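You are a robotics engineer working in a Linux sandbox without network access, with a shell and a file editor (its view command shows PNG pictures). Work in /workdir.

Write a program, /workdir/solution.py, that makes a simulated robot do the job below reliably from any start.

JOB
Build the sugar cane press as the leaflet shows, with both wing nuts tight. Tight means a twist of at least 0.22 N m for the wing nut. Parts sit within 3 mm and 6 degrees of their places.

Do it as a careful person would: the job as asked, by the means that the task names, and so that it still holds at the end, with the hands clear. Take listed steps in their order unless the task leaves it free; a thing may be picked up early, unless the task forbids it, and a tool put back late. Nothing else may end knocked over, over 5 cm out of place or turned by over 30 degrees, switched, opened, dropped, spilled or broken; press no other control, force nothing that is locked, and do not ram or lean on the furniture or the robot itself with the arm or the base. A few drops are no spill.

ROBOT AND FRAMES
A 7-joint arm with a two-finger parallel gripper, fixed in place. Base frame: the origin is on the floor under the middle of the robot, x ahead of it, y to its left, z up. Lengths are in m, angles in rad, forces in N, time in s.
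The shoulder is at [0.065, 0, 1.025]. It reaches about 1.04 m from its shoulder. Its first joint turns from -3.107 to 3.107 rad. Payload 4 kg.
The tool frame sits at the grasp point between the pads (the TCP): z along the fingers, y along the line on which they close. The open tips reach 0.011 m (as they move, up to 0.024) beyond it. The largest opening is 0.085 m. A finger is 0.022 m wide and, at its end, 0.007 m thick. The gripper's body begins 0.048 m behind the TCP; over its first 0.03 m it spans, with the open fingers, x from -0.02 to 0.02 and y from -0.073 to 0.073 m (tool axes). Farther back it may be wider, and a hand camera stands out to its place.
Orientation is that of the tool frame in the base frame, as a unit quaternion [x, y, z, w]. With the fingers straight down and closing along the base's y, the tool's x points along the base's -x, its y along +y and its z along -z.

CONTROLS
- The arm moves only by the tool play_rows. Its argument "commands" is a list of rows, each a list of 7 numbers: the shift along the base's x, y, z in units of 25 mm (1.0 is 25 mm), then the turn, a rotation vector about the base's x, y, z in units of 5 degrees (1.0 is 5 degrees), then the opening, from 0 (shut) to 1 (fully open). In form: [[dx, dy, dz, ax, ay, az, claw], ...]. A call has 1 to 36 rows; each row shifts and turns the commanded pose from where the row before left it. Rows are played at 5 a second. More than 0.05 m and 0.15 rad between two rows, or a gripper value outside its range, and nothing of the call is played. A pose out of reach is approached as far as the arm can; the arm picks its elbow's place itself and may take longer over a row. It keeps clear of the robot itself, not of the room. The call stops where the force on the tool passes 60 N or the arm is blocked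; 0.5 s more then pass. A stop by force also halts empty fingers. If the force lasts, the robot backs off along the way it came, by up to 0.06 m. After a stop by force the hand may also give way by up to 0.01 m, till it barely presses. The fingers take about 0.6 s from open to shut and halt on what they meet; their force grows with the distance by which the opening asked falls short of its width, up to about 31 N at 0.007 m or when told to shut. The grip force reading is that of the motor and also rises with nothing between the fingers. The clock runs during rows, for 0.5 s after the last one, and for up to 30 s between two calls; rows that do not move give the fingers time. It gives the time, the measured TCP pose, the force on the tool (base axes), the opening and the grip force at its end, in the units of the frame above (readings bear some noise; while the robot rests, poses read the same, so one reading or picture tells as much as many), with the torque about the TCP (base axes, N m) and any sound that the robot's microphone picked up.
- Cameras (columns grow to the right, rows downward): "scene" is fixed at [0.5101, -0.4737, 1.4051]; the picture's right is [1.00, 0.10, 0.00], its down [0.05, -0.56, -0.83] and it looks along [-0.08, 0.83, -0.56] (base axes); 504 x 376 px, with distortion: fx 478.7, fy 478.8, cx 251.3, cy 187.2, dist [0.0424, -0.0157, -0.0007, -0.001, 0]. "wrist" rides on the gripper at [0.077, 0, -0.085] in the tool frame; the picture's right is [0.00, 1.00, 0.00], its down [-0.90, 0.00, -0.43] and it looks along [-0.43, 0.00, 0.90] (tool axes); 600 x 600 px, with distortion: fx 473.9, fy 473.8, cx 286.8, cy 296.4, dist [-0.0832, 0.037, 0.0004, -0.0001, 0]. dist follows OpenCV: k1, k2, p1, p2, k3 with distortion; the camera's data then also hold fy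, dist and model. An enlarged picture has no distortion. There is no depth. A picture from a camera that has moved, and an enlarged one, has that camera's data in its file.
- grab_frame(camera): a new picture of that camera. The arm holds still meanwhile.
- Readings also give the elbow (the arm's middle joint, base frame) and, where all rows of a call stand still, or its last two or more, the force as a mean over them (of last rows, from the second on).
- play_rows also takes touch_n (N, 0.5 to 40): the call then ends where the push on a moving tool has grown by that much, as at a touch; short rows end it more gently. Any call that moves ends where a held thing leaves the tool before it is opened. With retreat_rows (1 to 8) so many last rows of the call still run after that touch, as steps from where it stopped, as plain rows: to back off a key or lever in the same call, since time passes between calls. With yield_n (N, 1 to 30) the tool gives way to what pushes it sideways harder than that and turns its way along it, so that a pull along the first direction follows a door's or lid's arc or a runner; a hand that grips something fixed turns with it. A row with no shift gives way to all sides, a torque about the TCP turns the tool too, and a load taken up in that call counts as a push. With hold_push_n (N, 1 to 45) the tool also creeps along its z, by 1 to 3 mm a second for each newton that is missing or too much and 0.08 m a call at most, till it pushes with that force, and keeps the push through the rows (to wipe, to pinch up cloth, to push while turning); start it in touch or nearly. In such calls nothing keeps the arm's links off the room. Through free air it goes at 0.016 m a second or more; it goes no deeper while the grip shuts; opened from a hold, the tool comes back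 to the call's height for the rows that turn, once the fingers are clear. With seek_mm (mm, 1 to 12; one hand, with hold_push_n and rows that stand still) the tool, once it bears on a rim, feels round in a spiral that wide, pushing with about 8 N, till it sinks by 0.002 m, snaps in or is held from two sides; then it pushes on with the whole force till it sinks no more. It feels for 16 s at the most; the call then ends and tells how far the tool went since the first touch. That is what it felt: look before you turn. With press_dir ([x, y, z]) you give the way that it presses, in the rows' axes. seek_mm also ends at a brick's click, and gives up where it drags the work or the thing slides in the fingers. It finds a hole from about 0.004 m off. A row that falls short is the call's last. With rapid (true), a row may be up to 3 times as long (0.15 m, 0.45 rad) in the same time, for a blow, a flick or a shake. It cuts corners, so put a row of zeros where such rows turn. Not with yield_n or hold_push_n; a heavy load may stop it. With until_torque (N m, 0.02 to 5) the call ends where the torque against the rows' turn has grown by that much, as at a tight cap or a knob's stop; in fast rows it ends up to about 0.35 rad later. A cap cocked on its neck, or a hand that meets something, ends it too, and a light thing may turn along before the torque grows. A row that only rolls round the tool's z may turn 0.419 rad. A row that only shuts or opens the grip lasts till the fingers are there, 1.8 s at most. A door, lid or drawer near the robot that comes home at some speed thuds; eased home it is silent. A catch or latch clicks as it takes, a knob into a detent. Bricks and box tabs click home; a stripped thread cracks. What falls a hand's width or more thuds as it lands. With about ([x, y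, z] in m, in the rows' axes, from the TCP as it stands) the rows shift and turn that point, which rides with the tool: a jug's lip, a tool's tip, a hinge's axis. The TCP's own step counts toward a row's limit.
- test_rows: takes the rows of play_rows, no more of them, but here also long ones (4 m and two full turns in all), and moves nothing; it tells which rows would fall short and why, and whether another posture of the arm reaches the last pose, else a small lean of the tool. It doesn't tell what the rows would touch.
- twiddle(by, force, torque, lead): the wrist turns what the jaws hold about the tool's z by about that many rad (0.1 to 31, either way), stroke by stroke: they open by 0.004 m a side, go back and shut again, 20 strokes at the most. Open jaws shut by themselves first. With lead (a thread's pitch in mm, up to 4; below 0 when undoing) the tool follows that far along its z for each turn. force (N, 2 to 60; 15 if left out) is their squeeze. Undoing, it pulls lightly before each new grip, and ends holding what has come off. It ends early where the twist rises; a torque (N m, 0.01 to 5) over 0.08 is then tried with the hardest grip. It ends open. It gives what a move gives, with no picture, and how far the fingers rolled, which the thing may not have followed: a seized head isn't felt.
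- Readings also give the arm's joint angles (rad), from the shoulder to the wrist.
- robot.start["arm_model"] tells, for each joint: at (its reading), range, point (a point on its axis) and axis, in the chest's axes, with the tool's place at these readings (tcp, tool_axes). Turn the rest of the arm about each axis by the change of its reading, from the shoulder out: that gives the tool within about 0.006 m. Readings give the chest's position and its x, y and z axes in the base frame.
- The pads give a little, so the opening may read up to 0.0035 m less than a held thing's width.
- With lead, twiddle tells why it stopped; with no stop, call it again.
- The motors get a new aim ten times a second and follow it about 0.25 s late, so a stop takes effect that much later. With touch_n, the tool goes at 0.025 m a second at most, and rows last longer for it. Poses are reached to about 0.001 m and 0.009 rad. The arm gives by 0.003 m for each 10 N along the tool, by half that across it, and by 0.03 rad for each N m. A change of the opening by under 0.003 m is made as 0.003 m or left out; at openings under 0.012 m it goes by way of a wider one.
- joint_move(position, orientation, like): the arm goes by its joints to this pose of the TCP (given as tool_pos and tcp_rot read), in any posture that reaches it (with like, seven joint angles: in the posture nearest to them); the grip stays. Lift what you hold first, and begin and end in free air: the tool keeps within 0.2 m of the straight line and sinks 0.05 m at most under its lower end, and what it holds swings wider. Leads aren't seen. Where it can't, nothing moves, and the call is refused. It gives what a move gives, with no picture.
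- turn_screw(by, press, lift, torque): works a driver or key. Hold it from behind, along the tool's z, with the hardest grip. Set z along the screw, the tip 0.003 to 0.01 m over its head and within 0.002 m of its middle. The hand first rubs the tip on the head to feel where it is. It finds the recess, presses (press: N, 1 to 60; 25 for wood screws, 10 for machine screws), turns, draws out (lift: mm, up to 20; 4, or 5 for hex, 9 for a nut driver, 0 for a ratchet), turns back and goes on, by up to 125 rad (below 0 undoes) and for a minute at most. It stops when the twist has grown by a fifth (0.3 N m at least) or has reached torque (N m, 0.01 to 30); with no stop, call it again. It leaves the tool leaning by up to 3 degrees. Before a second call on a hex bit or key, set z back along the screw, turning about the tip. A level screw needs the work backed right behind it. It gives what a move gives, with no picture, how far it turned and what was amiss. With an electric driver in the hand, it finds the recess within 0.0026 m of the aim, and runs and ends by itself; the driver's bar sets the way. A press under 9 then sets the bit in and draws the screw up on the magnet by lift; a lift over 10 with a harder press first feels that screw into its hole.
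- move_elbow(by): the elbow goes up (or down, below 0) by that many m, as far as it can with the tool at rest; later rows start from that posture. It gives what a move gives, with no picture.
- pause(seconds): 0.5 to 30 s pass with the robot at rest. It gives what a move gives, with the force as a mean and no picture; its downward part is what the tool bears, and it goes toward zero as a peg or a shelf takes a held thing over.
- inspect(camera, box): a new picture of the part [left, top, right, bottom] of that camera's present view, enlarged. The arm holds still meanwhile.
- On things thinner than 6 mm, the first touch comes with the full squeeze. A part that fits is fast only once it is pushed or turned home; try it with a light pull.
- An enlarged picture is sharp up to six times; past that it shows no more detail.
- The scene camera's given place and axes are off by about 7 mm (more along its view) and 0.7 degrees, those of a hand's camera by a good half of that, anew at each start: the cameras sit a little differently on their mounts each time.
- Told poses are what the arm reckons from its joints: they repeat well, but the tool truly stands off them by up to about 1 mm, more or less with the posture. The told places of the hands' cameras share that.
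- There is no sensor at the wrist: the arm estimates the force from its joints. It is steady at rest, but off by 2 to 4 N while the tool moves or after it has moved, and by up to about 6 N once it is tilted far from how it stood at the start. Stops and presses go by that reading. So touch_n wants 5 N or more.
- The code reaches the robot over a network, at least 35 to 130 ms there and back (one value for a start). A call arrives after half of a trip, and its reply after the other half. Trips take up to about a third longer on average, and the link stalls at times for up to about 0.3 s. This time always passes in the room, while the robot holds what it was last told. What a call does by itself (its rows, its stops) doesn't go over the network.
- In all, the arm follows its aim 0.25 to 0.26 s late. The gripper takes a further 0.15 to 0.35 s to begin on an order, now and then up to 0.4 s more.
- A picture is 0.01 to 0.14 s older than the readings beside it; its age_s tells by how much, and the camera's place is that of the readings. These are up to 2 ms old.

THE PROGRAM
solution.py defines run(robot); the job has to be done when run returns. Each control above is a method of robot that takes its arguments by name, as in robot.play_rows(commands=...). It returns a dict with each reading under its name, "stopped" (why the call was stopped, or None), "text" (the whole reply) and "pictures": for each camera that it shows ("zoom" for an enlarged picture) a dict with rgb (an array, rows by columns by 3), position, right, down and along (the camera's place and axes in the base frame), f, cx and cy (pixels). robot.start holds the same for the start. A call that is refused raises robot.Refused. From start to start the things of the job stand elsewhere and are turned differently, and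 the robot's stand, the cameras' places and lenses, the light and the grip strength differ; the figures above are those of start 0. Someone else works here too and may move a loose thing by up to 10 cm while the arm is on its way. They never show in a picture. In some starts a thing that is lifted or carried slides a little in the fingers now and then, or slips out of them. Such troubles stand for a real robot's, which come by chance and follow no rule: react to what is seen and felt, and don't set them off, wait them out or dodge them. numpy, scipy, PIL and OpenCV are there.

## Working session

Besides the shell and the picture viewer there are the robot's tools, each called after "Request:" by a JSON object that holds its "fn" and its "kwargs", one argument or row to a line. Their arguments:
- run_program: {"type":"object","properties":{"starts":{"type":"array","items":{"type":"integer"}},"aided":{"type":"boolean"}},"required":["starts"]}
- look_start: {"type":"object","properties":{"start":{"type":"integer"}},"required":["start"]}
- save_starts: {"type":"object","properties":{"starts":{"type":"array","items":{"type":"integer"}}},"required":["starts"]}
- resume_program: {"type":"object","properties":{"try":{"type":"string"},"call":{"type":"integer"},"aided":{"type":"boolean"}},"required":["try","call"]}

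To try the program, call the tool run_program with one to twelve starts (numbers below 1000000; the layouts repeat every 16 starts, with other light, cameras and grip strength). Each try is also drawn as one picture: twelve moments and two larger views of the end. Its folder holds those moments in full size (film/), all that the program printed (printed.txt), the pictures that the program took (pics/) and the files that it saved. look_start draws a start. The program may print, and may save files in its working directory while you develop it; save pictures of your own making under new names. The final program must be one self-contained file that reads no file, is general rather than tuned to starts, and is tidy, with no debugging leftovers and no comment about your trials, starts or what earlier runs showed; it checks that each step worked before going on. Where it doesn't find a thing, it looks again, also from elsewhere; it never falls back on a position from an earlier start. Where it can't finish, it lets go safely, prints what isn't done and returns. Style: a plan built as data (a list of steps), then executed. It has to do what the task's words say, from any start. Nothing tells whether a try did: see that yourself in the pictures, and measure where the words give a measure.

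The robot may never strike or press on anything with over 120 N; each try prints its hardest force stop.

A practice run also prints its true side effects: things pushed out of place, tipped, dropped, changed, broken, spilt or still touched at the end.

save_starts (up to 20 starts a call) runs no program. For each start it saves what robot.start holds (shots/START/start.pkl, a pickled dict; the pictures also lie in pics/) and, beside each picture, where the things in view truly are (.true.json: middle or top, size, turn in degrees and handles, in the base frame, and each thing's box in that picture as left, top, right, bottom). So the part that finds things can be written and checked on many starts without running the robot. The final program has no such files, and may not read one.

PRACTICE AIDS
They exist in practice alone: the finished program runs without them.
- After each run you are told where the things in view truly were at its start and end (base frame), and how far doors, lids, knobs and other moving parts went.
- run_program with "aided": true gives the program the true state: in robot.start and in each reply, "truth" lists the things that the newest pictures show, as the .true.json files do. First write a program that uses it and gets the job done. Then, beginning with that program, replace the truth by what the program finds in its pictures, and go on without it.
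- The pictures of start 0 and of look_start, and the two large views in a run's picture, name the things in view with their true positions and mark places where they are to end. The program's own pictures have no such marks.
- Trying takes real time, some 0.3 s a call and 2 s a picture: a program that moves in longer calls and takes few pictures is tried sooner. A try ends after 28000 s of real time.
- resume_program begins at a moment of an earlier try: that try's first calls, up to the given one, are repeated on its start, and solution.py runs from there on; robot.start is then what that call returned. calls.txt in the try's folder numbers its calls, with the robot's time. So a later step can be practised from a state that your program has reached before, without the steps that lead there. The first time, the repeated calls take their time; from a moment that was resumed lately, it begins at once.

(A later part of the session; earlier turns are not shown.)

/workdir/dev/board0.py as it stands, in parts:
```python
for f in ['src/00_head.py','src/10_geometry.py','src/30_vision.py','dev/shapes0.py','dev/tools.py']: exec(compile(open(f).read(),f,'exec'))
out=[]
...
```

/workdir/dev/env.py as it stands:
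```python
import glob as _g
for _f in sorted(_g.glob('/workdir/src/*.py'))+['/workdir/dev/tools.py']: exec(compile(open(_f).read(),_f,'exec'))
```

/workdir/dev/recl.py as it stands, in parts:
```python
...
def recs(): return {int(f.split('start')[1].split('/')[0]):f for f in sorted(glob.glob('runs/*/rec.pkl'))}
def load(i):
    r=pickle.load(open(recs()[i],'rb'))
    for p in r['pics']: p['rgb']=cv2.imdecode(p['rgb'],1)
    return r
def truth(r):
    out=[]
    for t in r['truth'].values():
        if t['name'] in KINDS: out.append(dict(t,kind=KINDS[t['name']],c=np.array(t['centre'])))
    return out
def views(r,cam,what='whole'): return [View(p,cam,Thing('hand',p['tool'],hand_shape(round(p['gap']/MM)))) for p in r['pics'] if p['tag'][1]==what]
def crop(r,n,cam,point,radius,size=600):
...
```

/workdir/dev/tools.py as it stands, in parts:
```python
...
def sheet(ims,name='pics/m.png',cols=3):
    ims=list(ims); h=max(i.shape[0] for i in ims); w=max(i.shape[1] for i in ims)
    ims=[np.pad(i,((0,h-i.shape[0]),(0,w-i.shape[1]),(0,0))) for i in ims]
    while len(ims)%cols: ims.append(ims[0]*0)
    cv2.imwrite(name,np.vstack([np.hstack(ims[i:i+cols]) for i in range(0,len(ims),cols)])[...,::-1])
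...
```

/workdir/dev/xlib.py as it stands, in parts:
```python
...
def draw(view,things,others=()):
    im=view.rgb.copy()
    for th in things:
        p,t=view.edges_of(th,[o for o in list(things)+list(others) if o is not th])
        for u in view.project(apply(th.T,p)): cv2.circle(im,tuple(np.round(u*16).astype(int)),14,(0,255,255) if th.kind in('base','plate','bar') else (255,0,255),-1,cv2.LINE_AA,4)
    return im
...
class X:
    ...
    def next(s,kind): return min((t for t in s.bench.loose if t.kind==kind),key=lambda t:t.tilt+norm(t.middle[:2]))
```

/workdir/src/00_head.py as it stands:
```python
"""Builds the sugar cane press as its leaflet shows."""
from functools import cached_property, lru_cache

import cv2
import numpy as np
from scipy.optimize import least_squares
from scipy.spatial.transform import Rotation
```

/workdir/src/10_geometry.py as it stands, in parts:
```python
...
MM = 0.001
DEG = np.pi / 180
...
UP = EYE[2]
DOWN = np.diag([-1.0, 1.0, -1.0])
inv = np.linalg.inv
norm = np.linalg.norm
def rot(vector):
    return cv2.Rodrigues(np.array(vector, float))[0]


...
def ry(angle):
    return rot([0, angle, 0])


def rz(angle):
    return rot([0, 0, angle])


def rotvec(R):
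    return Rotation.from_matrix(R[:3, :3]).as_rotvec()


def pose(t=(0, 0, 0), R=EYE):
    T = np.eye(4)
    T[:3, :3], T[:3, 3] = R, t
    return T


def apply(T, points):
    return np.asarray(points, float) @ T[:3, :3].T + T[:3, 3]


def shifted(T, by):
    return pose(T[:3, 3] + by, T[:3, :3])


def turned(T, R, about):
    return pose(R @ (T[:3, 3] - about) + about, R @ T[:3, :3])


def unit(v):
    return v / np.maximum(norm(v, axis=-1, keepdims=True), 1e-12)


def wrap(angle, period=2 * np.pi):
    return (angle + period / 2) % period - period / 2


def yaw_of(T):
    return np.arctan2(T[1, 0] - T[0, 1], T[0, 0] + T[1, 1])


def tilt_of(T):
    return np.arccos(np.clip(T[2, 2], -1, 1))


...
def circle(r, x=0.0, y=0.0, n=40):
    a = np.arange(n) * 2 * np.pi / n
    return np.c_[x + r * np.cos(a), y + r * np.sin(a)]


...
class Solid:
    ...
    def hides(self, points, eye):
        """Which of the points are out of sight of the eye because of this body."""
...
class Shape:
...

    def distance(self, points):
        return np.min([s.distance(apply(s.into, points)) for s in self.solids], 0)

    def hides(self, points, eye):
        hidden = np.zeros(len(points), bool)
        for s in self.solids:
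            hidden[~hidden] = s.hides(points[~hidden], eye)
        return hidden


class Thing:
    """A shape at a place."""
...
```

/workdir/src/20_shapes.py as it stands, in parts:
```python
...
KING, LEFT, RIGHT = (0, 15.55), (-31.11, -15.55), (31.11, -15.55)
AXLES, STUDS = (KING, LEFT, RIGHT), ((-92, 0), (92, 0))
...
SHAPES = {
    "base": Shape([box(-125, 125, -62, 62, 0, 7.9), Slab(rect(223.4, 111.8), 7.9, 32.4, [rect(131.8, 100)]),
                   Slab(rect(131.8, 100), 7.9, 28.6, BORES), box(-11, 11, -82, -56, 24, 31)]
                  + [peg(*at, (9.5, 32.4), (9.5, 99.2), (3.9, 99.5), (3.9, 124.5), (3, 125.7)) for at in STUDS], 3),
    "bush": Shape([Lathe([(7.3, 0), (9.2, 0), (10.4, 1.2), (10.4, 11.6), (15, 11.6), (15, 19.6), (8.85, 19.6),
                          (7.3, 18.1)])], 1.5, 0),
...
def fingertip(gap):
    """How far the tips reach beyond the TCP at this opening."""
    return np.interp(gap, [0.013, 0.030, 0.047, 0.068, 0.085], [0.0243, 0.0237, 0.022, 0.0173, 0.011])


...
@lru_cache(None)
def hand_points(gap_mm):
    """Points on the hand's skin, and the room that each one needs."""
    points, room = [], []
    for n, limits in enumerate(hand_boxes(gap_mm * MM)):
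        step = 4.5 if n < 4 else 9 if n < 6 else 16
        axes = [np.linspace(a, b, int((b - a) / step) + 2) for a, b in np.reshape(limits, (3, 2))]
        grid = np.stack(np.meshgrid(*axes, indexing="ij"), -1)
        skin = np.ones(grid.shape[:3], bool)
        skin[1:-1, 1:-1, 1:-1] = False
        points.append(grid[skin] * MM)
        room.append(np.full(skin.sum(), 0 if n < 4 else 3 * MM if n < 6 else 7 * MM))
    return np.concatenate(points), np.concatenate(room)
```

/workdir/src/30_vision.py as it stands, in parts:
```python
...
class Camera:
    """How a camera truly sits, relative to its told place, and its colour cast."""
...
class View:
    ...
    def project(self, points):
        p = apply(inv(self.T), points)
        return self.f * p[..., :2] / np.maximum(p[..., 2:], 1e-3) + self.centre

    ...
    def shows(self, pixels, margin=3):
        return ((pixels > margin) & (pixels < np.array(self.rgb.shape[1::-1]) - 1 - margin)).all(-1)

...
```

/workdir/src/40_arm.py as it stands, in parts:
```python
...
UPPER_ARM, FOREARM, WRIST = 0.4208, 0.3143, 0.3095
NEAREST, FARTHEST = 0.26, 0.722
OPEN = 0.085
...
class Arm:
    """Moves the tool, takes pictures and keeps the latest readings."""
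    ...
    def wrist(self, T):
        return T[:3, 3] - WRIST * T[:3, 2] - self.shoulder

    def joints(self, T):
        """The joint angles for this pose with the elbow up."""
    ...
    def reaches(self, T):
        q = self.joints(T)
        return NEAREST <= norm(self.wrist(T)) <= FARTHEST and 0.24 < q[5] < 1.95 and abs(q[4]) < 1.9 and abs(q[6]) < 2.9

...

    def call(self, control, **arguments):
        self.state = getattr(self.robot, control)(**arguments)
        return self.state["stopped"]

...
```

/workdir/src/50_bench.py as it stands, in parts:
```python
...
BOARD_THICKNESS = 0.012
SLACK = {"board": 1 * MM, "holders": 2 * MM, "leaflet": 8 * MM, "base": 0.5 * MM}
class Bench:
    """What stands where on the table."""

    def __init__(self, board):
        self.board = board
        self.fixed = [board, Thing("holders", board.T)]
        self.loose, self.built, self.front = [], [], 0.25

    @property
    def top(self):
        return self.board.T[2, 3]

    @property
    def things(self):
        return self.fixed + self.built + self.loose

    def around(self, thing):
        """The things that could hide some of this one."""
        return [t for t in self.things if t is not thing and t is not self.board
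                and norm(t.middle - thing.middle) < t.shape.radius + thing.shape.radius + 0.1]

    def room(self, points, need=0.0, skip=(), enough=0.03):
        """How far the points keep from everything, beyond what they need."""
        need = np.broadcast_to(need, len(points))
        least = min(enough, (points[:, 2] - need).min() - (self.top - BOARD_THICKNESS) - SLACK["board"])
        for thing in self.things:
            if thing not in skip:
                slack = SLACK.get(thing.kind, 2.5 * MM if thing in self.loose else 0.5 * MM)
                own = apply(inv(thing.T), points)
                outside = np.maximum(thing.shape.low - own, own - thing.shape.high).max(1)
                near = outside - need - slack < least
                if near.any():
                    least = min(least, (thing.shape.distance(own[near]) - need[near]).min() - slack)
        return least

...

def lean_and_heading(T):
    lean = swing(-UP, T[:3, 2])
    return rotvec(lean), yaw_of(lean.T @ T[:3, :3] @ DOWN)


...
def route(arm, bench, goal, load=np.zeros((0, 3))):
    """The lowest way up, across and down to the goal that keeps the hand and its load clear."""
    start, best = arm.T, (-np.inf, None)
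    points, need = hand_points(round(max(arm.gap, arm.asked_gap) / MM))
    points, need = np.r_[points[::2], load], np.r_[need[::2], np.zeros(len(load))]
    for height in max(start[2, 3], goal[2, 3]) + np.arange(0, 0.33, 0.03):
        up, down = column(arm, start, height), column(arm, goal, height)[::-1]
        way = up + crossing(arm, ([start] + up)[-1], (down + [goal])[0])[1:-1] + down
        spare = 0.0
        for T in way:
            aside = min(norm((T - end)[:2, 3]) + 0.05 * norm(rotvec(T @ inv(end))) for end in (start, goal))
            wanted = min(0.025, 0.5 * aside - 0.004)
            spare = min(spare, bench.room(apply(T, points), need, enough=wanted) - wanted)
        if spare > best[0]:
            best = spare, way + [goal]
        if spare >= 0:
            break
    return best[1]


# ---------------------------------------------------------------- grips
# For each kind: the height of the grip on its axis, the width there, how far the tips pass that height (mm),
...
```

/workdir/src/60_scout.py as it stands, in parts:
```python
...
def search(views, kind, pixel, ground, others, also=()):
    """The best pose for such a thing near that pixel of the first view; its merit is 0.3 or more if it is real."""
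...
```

```bash
cd /workdir && cp -r src src_v0 && python3 - <<'E'
import re
p='src/00_head.py'; s=open(p).read()
s=s.replace("from functools import cached_property, lru_cache\n","from collections import Counter\nfrom functools import cached_property, lru_cache\nfrom itertools import product\nfrom typing import NamedTuple\n")
open(p,'w').write(s)

p='src/10_geometry.py'; s=open(p).read()
s=s.replace('''def apply(T, points):
    return np.asarray(points, float) @ T[:3, :3].T + T[:3, 3]
''','''def apply(T, points):
    return np.asarray(points, float) @ T[:3, :3].T + T[:3, 3]


def apply_each(poses, points):
    return points @ poses[:, :3, :3].transpose(0, 2, 1) + poses[:, None, :3, 3]
''')
s=s.replace('''    def distance(self, points):
        return self.shape.distance(apply(inv(self.T), points))
''','''    @property
    def points(self):
        return apply(self.T, self.shape.points)

    def distance(self, points):
        return self.shape.distance(apply(inv(self.T), points))
''')
open(p,'w').write(s)

p='src/20_shapes.py'; s=open(p).read()
s=s.replace('''def hand_points(gap_mm):
    """Points on the hand's skin, and the room that each one needs."""''','''def hand_points(gap_mm, coarse=1):
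    """Points on the hand's skin, and the room that each one needs."""''')
s=s.replace("step = 4.5 if n < 4 else 9 if n < 6 else 16","step = coarse * (4.5 if n < 4 else 9 if n < 6 else 16)")
open(p,'w').write(s)

p='src/40_arm.py'; s=open(p).read()
s=s.replace('''    def call(self''','''    def leaning(self, T, point, rise):
        """The pose, leant outward about the point if that is needed to reach it and that much above it."""
        for _ in range(2):
            w = self.wrist(T) + UP * rise
            lean = np.clip((norm(w) - FARTHEST + MM) / WRIST, 0, 3 * DEG)
            T = turned(T, rot(unit(np.cross(w, UP)) * lean), point)
        return T

    def call(self''')
open(p,'w').write(s)

p='src/50_bench.py'; s=open(p).read()
s=s[:s.index('# ---------------------------------------------------------------- grips')]
a=s.index('    def room(self'); b=s.index('def lean_and_heading')
s=s[:a]+'''    def room(self, points, need=0.0, enough=0.03):
        """How far the points keep from everything, beyond what they need; for several sets of points, one value each."""
        need = np.broadcast_to(need, points.shape[:-1])
        room = np.minimum(enough, points[..., 2] - need - (self.top - BOARD_THICKNESS) - SLACK["board"])
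        low, high = points.reshape(-1, 3).min(0), points.reshape(-1, 3).max(0)
        for thing in self.things:
            if norm(thing.middle - np.clip(thing.middle, low, high)) < thing.shape.radius + need.max() + 0.04:
                extra = need + SLACK.get(thing.kind, 2 * MM if thing in self.loose else 0.5 * MM)
                own = apply(inv(thing.T), points)
                near = np.maximum(thing.shape.low - own, own - thing.shape.high).max(-1) - extra < room
                room[near] = np.minimum(room[near], thing.shape.distance(own[near]) - extra[near])
        return room.min(-1)

    def hand_room(self, T, gap, enough=0.03):
        points, need = hand_points(round(gap / MM))
        return self.room(apply(T, points), need, enough)

    @contextmanager
    def without(self, part):
        self.loose.remove(part)
        try:
            yield
        finally:
            self.loose.append(part)


'''+s[b:]
s=s.replace("bench.room(apply(T, points), need, enough=wanted)","bench.room(apply(T, points), need, wanted)")
open(p,'w').write(s)
p='src/00_head.py'; s=open(p).read()
s=s.replace("from collections import Counter\n","from collections import Counter\nfrom contextlib import contextmanager\n")
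open(p,'w').write(s)
E
cat > src/55_grips.py <<'E'
# ---------------------------------------------------------------- choosing grips
class Site(NamedTuple):
    """A place on a part where the pads can pinch it (mm and degrees)."""
    height: float
    length: float
    width: float
    depth: float
    headings: tuple = ()


# A part is fitted by its first site, with the hand along its axis and the tips past the site by its depth.
SITES = {
    "bush": [Site(15.6, 8, 30, 3), Site(5.5, 9, 20.8, 3)],
    "roller": [Site(119, 17, 9.6, 9, (0, 90, 180, 270)), Site(52, 20, 41, 10)],
    "plate": [Site(6, 12, 68, 4, (0, 180))],
    "nut": [Site(15.5, 4, 38, 7, (90, 270))],
    "gear": [Site(6, 12, 48.1, 3.5, tuple(np.arange(16) * 22.5 + 11.25))],
    "bar": [Site(25, 10, 18, 4, (0, 180))],
}
# The tilts (degrees) at which a part may be let go on the board, and what each costs.
RESTS = {"bush": {0: 0, 15: 0.7, 75: 4, 90: 4}, "nut": {0: 0, 15: 0.2, 30: 1, 90: 5}, "roller": {0: 0, 90: 6},
         "gear": {0: 0, 15: 1}, "plate": {0: 0}, "bar": {0: 0}}
PLAYS = (6 * MM, 4.5 * MM, 3 * MM)


class Grip(NamedTuple):
    """The tool's pose in a part's frame, the width between the pads and their play on each side when open."""
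    T: np.ndarray
    width: float
    play: float = PLAYS[-1]

    @property
    def opening(self):
        return min(OPEN, self.width + 2 * self.play)


def way_out(T):
    """The direction nearest to straight up in which the open fingers slide off a part."""
    return unit(UP - T[2, 1] * T[:3, 1])


def grip_room(arm, bench, part_pose, grip):
    """The room that the hand has in coming to a part, shutting on it and leaving; below zero if it can't."""
    T = part_pose @ grip.T
    room = 0.01 if arm.reaches(T) and arm.reaches(shifted(T, way_out(T) * 0.015)) else -1.0
    for rise, gap in ((0, grip.opening), (0, grip.width), (0.012, grip.opening), (0.03, grip.opening)):
        if room >= 0:
            room = bench.hand_room(shifted(T, way_out(T) * rise), gap, room)
    return room


def spares(part, grip):
    """Whether the hand touches the part with nothing but its pads."""
    T = part.T @ grip.T
    points, need = hand_points(round(grip.width / MM) + 2)
    poses = np.array([shifted(T, way_out(T) * rise) for rise in (0.01, 0.02, 0.035)])
    return ((part.distance(apply(T, points)) - need).min() > 0
            and part.distance(apply_each(poses, hand_points(round(grip.opening / MM))[0])).min() > 1.5 * MM)


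def pinches(arm, part, site):
    """The ways to pinch a part at this site, as (cost, tool's pose in the part's frame, heading, pitch)."""
    up = part.T[2, :3]
    level = np.arctan2(up[1], up[0])
    headings = [(h * DEG, 0) for h in site.headings] or [(level + h * DEG, 0) for h in range(0, 360, 15)]
    twist = wrap(level - headings[0][0], np.pi)
    if part.kind == "nut" and up[2] < 0.8 and abs(twist) < 30 * DEG:
        headings = [(h + twist, twist) for h, _ in headings]
    contacts = np.array([[side * site.width / 2, along * site.length, 1] for side in (1, -1) for along in (-0.4, 0, 0.4)])
    spot = apply(part.T, UP * site.height * MM)
    lever = norm((spot - part.middle)[:2]) / 0.012
    for (heading, twist), pitch in product(headings, np.arange(-180, 180, 7.5) * DEG):
        R = rz(heading) @ ry(pitch) @ DOWN
        lean, slope = np.arccos(np.clip(-up @ R[:, 2], -1, 1)), np.arcsin(abs(up @ R[:, 1]))
        if lean > 60 * DEG or slope > (35 if pitch == 0 else 12) * DEG:
            continue
        across = np.cos(pitch) * np.sin(twist) * contacts[:, 0] - np.sin(pitch) * contacts[:, 1]
        along = np.sin(pitch) * np.sin(twist) * contacts[:, 0] + np.cos(pitch) * contacts[:, 1]
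        T = part.T @ pose(UP * site.height * MM + R[:, 2] * (site.depth * MM - fingertip(site.width * MM)), R)
        leant = inv(part.T) @ arm.leaning(T, spot, 0.017)
        if not arm.reaches(part.T @ leant):
            continue
        q = arm.joints(part.T @ leant)
        effort = (lean / 0.7) ** 2 + (slope / 0.3) ** 2 + lever + 0.08 * abs(q[6] - arm.q[6]) + 0.03 * q[6] ** 2
        effort += norm(rotvec(leant[:3, :3] @ R.T)) / (6 * DEG)
        for aside, deeper in product((0, 3, -3, 6, -6), (0, -1.5, 2, 4, 7)):
            inside = np.minimum(11 - np.abs(aside + across), site.depth + deeper + along).reshape(2, -1)
            cover = np.clip(inside / 4, 0, 1).mean(1).min()
            if cover > 0.15:
                cost = effort + 3 * (1 - cover) + 0.03 * abs(aside) + 0.05 * abs(deeper)
                yield cost, leant @ pose([aside * MM, 0, deeper * MM]), heading, pitch


def seating(arm, bench, kind, seat, grip):
    """Of the seat's alike turns, the one that suits this grip best; None if none does."""
    folds, options = SHAPES[kind].folds or 24, []
    for k in range(folds):
        S = seat @ pose(R=rz(2 * np.pi * k / folds))
        T = arm.leaning(S @ grip.T, S[:3, 3], 0.017)
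        room = grip_room(arm, bench, T @ inv(grip.T), grip._replace(play=PLAYS[-1]))
        if room >= 0:
            q = arm.joints(T)
            options.append((0.1 * abs(q[6] - arm.q[6]) + 0.1 * q[6] ** 2 - room / (4 * MM), k, S))
    return min(options)[2] if options else None


def at_rest(kind, G, tilt):
    """The pose of a part held by grip G that rests at the origin, tilted about the level closing line."""
    R = ry(tilt) @ rz(np.arctan2(G[0, 1], G[1, 1]))
    return pose(-UP * (SHAPES[kind].points @ R[2]).min(), R)


def free_spots(arm, bench, near):
    """Places on the board, with what each costs: the roomy ones within easy reach first."""
    grid = np.stack(np.meshgrid(np.arange(-0.39, 0.4, 0.02), np.arange(-0.125, 0.13, 0.018), 0), -1).reshape(-1, 3)
    spots = apply(bench.board.T, grid)
    heights = np.array([0.032, 0.06, 0.09, 0.13])
    funnel = np.concatenate([np.c_[circle(r, n=12), np.full(12, z)] for r, z in zip((0.012, 0.02, 0.04, 0.05), heights)])
    with_floor = np.r_[circle(0.02, n=12), circle(0.04, n=20)]
    low = bench.room(spots[:, None] + np.c_[with_floor, np.full(32, 0.012)], enough=0.01)
    room = np.minimum(bench.room(spots[:, None] + funnel), 3 * low)
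    reach = norm((spots - arm.shoulder)[:, :2], axis=1)
    cost = 2 - room / 0.015 + (np.maximum(np.abs(reach - 0.49) - 0.09, 0) / 0.06) ** 2 + 2 * norm(spots - near, axis=1)
    return [(cost[i], spots[i]) for i in np.argsort(cost)[:90]]


def resting(arm, bench, kind, grip, tilt, spots):
    """Where on the board to put down a part held by this grip, at that tilt; None if there is no place."""
    rest, options = at_rest(kind, grip.T, tilt), []
    for (cost, spot), heading in product(spots, np.arange(0, 360, 20) * DEG):
        P = pose(spot, rz(heading)) @ rest
        if arm.reaches(P @ grip.T):
            q = arm.joints(P @ grip.T)
            radial = abs(P[:2, 2] @ unit((spot - arm.shoulder)[:2]))
            options.append((cost + 0.1 * abs(q[6] - arm.q[6]) + 0.05 * q[6] ** 2 + 0.5 * (q[5] - 1.1) ** 2 + radial, P))
    if not options:
        return None
    costs, poses = map(np.array, zip(*options))
    points, need = hand_points(round(grip.opening / MM), 3)
    body = apply(rest, SHAPES[kind].points[::9])
    body[:, 2] = np.maximum(body[:, 2], 0.007)
    room = np.minimum(bench.room(apply_each(poses @ grip.T, points), need - 8 * MM * (need == 0), 0.012),
                      bench.room(apply_each(poses @ inv(rest), body), 3 * MM) * 4)
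    order = [i for i in np.argsort(costs - room / 0.006) if room[i] >= 0]
    return next((poses[i] for i in order[:40] if grip_room(arm, bench, poses[i], grip) >= 0), None)


def ways_to_take(arm, bench, part):
    """Grips that may suit the part as it lies, the best first, each with the tilt to put it down at or None to fit it."""
    ways = []
    for site in SITES[part.kind]:
        found = list(pinches(arm, part, site))
        if not found:
            continue
        costs, poses, headings, pitches = map(np.array, zip(*found))
        points, need = hand_points(round(site.width), 9)
        room = bench.room(apply_each(part.T @ poses, points), need, 3 * MM)
        costs += np.where(room < 0, np.inf, 1 - room / (3 * MM))
        upright = (pitches == 0) & (np.abs(poses[:, :2, 3]).max(1) < 2.5 * MM) & (site is SITES[part.kind][0])
        ways += [(costs[i] - 3, poses[i], site, None) for i in np.flatnonzero(upright)]
        for (tilt, extra), side in product(RESTS[part.kind].items(), (1, -1)):
            lean = wrap(pitches + side * tilt * DEG)
            for i in np.flatnonzero((np.abs(lean) < 62 * DEG) & (costs < np.inf) & (tilt > 0 or side > 0)):
                ways.append((costs[i] + extra + (lean[i] / 0.7) ** 2, poses[i], site, side * tilt * DEG))
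    return [way[1:] for way in sorted(ways, key=lambda way: way[0]) if way[0] < np.inf]


def plan_taking(arm, bench, part, seat):
    """A grip for the part, and the tilt at which to put it down for a better one (None to fit it); None if stuck."""
    with bench.without(part):
        spots, placeless = free_spots(arm, bench, part.middle), Counter()
        for G, site, tilt in ways_to_take(arm, bench, part):
            grip = Grip(G, site.width * MM)
            if tilt is not None:
                T = at_rest(part.kind, G, tilt) @ G
                points, need = hand_points(round(site.width), 9)
                lean = round(np.arctan2(T[0, 2], -T[2, 2]) / (7.5 * DEG))
                if (apply(T, points)[:, 2] - need).min() < 2 * MM or placeless[lean] > 1:
                    continue
            if grip_room(arm, bench, part.T, grip) < 0 or not spares(part, grip):
                continue
            if tilt is None and seating(arm, bench, part.kind, seat, grip) is None:
                continue
            if tilt is not None and resting(arm, bench, part.kind, grip, tilt, spots) is None:
                placeless[lean] += 1
                continue
            wide = (grip._replace(play=play) for play in PLAYS)
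            return next(g for g in wide if grip_room(arm, bench, part.T, g) >= 0), tilt
    return None


E
cat > dev/p1.py <<'E'
exec(open('dev/recl.py').read())
from multiprocessing import Pool
cv2.setNumThreads(1)
class R: Refused=Exception
SE=[('bush',a,17) for a in AXLES]+[('roller',a,18.6) for a in AXLES]+[('plate',(0,0),99.5)]+[('bush',a,99.9) for a in AXLES]+[('nut',a,111.5) for a in STUDS]+[('gear',a,119.5) for a in AXLES]+[('bar',KING,131.5)]
def test(i):
    r=pickle.load(open(recs()[i],'rb')); rb=R(); rb.start=r['start']; a=Arm(rb); tr=truth(r)
    err,cast,B,L,T=pickle.load(open(f'dev/prep{i}.pkl','rb'))
    b=Bench(Thing('board',B)); b.fixed.append(Thing('leaflet',L)); b.built=[Thing('base',T)]
    for k,P in pickle.load(open(f'dev/found{i}.pkl','rb')):
        th=Thing(k,P); c=[t for t in tr if t['kind']==k and norm(t['c']-th.middle)<0.02]
        if not c: continue
        if c[0]['tilt']<3 or (k=='gear' and c[0]['tilt']>177): 
            R_=rz(yaw_of(P)); th.T=pose(c[0]['c']-R_@th.shape.middle,R_)
        b.loose.append(th)
    out=f'{i-16}:'
    for k,at,z in SE:
        seat=T@pose([at[0]*MM,at[1]*MM,z*MM]); done=False
        for p in sorted([t for t in b.loose if t.kind==k],key=lambda t:tilt_of(t.T)):
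            s=''
            for n in range(4):
                t0=time.time(); pl=plan_taking(a,b,p,seat); dt=time.time()-t0
                if pl is None: s+=f' [{k} t{tilt_of(p.T)/DEG:.0f} STUCK {dt:.0f}s]'; break
                g,tilt=pl; W=p.T@g.T
                if tilt is None:
                    s+=f' {k[:2]}'+(f'({dt:.0f}s)' if dt>3 else '')+(f'p{g.play/MM:.0f}' if g.play<0.005 else ''); done=True; break
                with b.without(p): P=resting(a,b,k,g,tilt,free_spots(a,b,p.middle))
                s+=f' <{k[:2]} t{tilt_of(p.T)/DEG:.0f} w{g.width/MM:.0f} l{180-tilt_of(W)/DEG:.0f}>{180-tilt_of(P@g.T)/DEG:.0f} t{abs(tilt)/DEG:.0f} {dt:.0f}s>'
                if abs(tilt)<0.6: P=pose(np.r_[P[:2,3],b.top],rz(yaw_of(P)))
                elif k=='bush': P=pose(np.r_[P[:2,3],b.top],rz(np.arctan2(P[1,2],P[0,2])))@at_rest(k,np.eye(4),68*DEG)
                p.T=P
            out+=s
            if done: b.loose.remove(p); break
        if not done: out+=f' NO-{k}'
        b.built.append(Thing(k,seat))
    return out
if __name__=='__main__':
    with Pool(2) as p: print('\n'.join(p.map(test,[int(x) for x in sys.argv[1:]] or list(recs()),1)))
E
export OMP_NUM_THREADS=1 OPENBLAS_NUM_THREADS=1; time python3 dev/p1.py 16 17 20 23
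```

```text
0: bu(4s) bu(4s) bu(6s) ro ro ro pl bu(8s) bu(8s) <bu t68 w30 l16>38 t15 1s> bu(8s) <nu t93 w38 l26>38 t30 1s> nu NO-nut ge ge ge ba
1: bu(4s) bu(4s) bu(7s) <ro t0 w10 l15>15 t0 1s> ro ro <ro t91 w10 l29>30 t90 1s> <ro t90 w41 l45>45 t0 1s> ro pl bu(7s) <bu t0 w30 l15>15 t0 2s> bu(7s) <bu t70 w30 l32>38 t0 1s> bu(7s) [nut t89 STUCK 0s] NO-nut [nut t89 STUCK 0s] NO-nut ge ge ge ba
4: bu(4s) bu(4s) <bu t0 w30 l15>15 t0 1s> bu(7s) ro ro ro pl <bu t0 w30 l15>15 t0 2s> bu(8s) <bu t73 w30 l5>52 t15 1s> bu(8s) <bu t178 w21 l54>38 t90 2s> <bu t68 w30 l30>38 t0 1s> bu(8s) <nu t88 w38 l36>38 t15 1s> nu NO-nut ge ge ge ba
7: bu(7s) bu(5s) bu(4s) ro <ro t0 w10 l15>15 t0 1s> ro [roller t91 STUCK 0s] NO-roller pl bu(8s) bu(8s) <bu t68 w30 l38>30 t0 1s> bu(8s) [nut t83 STUCK 0s] NO-nut [nut t83 STUCK 0s] NO-nut ge ge ge ba
real	1m44.461s
user	3m20.273s
sys	0m3.956s
```

```bash
cd /workdir && export OMP_NUM_THREADS=1 OPENBLAS_NUM_THREADS=1 && cat > dev/p2.py <<'E'
exec(open('dev/recl.py').read())
class R: Refused=Exception
for i in recs():
    r=pickle.load(open(recs()[i],'rb')); rb=R(); rb.start=r['start']; a=Arm(rb); tr=truth(r)
    err,cast,B,L,T=pickle.load(open(f'dev/prep{i}.pkl','rb'))
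    s=f"{i-16}: truth "+' '.join(f"{np.round(apply(inv(B),t['c'])*1000).astype(int).tolist()} t{t['tilt']:.0f}" for t in tr if t['kind']=='nut')+' | '
    for k,P in pickle.load(open(f'dev/found{i}.pkl','rb')):
        if k=='nut' or (k=='roller' and tilt_of(P)>0.5):
            th=Thing(k,P); d=th.middle-a.shoulder
            s+=f" {k[:2]}{np.round(apply(inv(B),th.middle)*1000).astype(int).tolist()} t{tilt_of(P)/DEG:.0f} roll{np.arcsin(P[2,0])/DEG:.0f} low{(th.points[:,2].min()-B[2,3])*1000:.1f} r{norm(d[:2]):.2f} ax{wrap(np.arctan2(P[1,2],P[0,2])-np.arctan2(d[1],d[0]))/DEG:.0f};"
    print(s)
E
python3 dev/p2.py
```

```text
0: truth [279, -153, 8] t90 |  nu[280, -153, 8] t93 roll2 low0.0 r0.49 ax-13; nu[438, 13, -2] t81 roll27 low-12.0 r0.71 ax75; nu[730, -155, 4] t89 roll-53 low-12.0 r0.82 ax-130;
1: truth [391, -115, 8] t90 |  ro[-91, -63, 21] t91 roll2 low0.0 r0.52 ax-104; nu[390, -115, 9] t89 roll-19 low0.0 r0.55 ax170; nu[310, -181, 1] t24 roll24 low-12.0 r0.45 ax87;
2: truth [177, -50, 8] t90 |  nu[177, -49, 9] t85 roll-3 low0.0 r0.49 ax17; nu[320, 2, 8] t92 roll-9 low0.0 r0.60 ax152;
3: truth [106, 165, 8] t90 |  nu[108, 168, 7] t84 roll4 low-2.9 r0.63 ax-90; nu[67, -78, 18] t95 roll-61 low0.0 r0.38 ax8; nu[307, -166, 9] t87 roll12 low-0.2 r0.41 ax126;
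4: truth [242, -119, 8] t90 |  nu[244, -118, 9] t88 roll-1 low0.0 r0.42 ax-106; nu[164, -27, 10] t81 roll16 low0.0 r0.49 ax-116;
5: truth [369, -113, 8] t90 |  ro[-309, -10, 21] t93 roll2 low0.0 r0.64 ax48; nu[162, -14, 8] t92 roll10 low0.0 r0.48 ax-159; nu[369, -113, 9] t85 roll22 low0.0 r0.45 ax-138;
6: truth [12, 146, 8] t90 |  nu[12, 148, 8] t92 roll1 low0.0 r0.54 ax132; nu[424, -83, 8] t92 roll5 low0.0 r0.56 ax-152;
7: truth [31, -177, -2] t80 |  ro[-140, -40, 21] t91 roll-35 low0.0 r0.48 ax-179; nu[30, -178, 3] t83 roll30 low-7.7 r0.28 ax-91; nu[306, -167, 9] t88 roll-14 low0.0 r0.33 ax-84;
8: truth [197, -155, 8] t90 |  nu[198, -156, 9] t88 roll-1 low0.0 r0.27 ax-168; nu[304, -22, 9] t87 roll-0 low0.0 r0.44 ax10;
9: truth [396, -106, 8] t90 |  ro[-234, 170, 22] t88 roll-8 low0.0 r0.72 ax-21; ro[-132, 8, 48] t46 roll-2 low0.0 r0.53 ax-125; nu[244, -148, 9] t94 roll-21 low0.0 r0.34 ax-76; nu[397, -107, 9] t84 roll-2 low0.0 r0.45 ax-132;
10: truth [281, 14, 8] t90 |  nu[282, 14, 8] t90 roll-1 low0.0 r0.53 ax136; nu[-23, -182, -3] t137 roll-1 low-12.0 r0.34 ax-169;
11: truth [378, -123, 8] t90 |  ro[-146, 158, 20] t90 roll17 low-0.1 r0.64 ax-42; nu[153, -155, 9] t90 roll19 low0.0 r0.34 ax180; ro[-526, -157, 9] t89 roll11 low-12.0 r0.61 ax31; nu[379, -123, 9] t88 roll-17 low0.0 r0.50 ax9;
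12: truth [186, 55, 8] t90 |  nu[211, -127, 8] t92 roll1 low0.0 r0.34 ax153; nu[188, 55, 9] t94 roll-0 low0.0 r0.52 ax163;
13: truth [114, 178, -2] t80 |  nu[115, 178, -2] t82 roll-27 low-12.0 r0.63 ax-114; nu[285, -181, -3] t95 roll-23 low-12.0 r0.37 ax152;
14: truth [283, -130, 8] t90 |  nu[283, -130, 9] t89 roll1 low0.0 r0.45 ax-85; nu[390, 40, 9] t92 roll24 low0.0 r0.64 ax-64;
15: truth [442, 44, -1] t0 |  nu[165, -131, 9] t86 roll0 low0.0 r0.34 ax-86; ro[-301, -72, 21] t90 roll1 low0.0 r0.53 ax44; nu[444, 45, -1] t1 roll1 low-12.0 r0.63 ax-135;
```

```bash
cd /workdir && export OMP_NUM_THREADS=1 OPENBLAS_NUM_THREADS=1 && cat > dev/p3.py <<'E'
exec(open('dev/recl.py').read())
ims=[]
for i,at in ((16,(438,13,-2)),(17,(310,-181,1)),(23,(30,-178,0)),(26,(-23,-182,-3)),(29,(115,178,-2)),(29,(285,-181,-3))):
    r=load(i); cam=Camera(); cam.error,cam.cast,B,L,T=pickle.load(open(f'dev/prep{i}.pkl','rb')); c=apply(B,np.array(at)*MM); W=views(r,cam)
    if i==16: print({t['name'] for t in r['truth'].values()})
    ns=[n for n in range(6) if W[n].shows(W[n].project(c),20) and not W[n].hand.hides(c[None],W[n].eye)[0]][:3]
    V=[crop(r,n,cam,c,0.04,400) for n in ns]
    th=search(V,'nut',V[0].project(c),0.740,[]); print(i-16,len(V),f'{th.score:.2f} t{tilt_of(th.T)/DEG:.0f} roll{np.arcsin(th.T[2,0])/DEG:.0f} low{(th.points[:,2].min()-B[2,3])*1000:.1f}',(inv(B)@th.T)[:3,[0,2]].T.round(2).tolist(),(apply(inv(B),th.middle)*1000).round())
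    row=[cv2.resize(v.rgb[60:340,60:340],(330,330)) for v in V]+[np.zeros((330,330,3),np.uint8)]*3
    ims+=row[:2]+[cv2.resize(draw(V[0],[th])[60:340,60:340],(330,330))]
sheet(ims,cols=6)
E
python3 dev/p3.py
```

```text
{'brass bush', 'turning bar', 'red press base', 'red top plate', 'wing nut', 'iron gear', 'fluted roller'}
0 2 0.47 t80 roll27 low-13.1 [[-0.64, -0.62, 0.45], [-0.61, 0.77, 0.18]] [438.  14.  -3.]
1 2 0.52 t1 roll-1 low-11.5 [[-0.84, 0.55, -0.02], [-0.01, 0.02, 1.0]] [ 309. -181.   -1.]
7 2 0.59 t82 roll27 low-9.8 [[-0.34, 0.82, 0.45], [0.94, 0.32, 0.14]] [  30. -178.    0.]
10 2 0.64 t137 roll-1 low-14.5 [[0.8, 0.6, -0.02], [0.4, -0.56, -0.73]] [ -24. -183.   -5.]
13 3 0.50 t80 roll-28 low-11.7 [[0.56, 0.69, -0.46], [0.82, -0.54, 0.18]] [115. 178.  -1.]
13 1 0.51 t95 roll-23 low-12.7 [[0.29, -0.87, -0.39], [-0.96, -0.28, -0.08]] [ 285. -181.   -3.]
```

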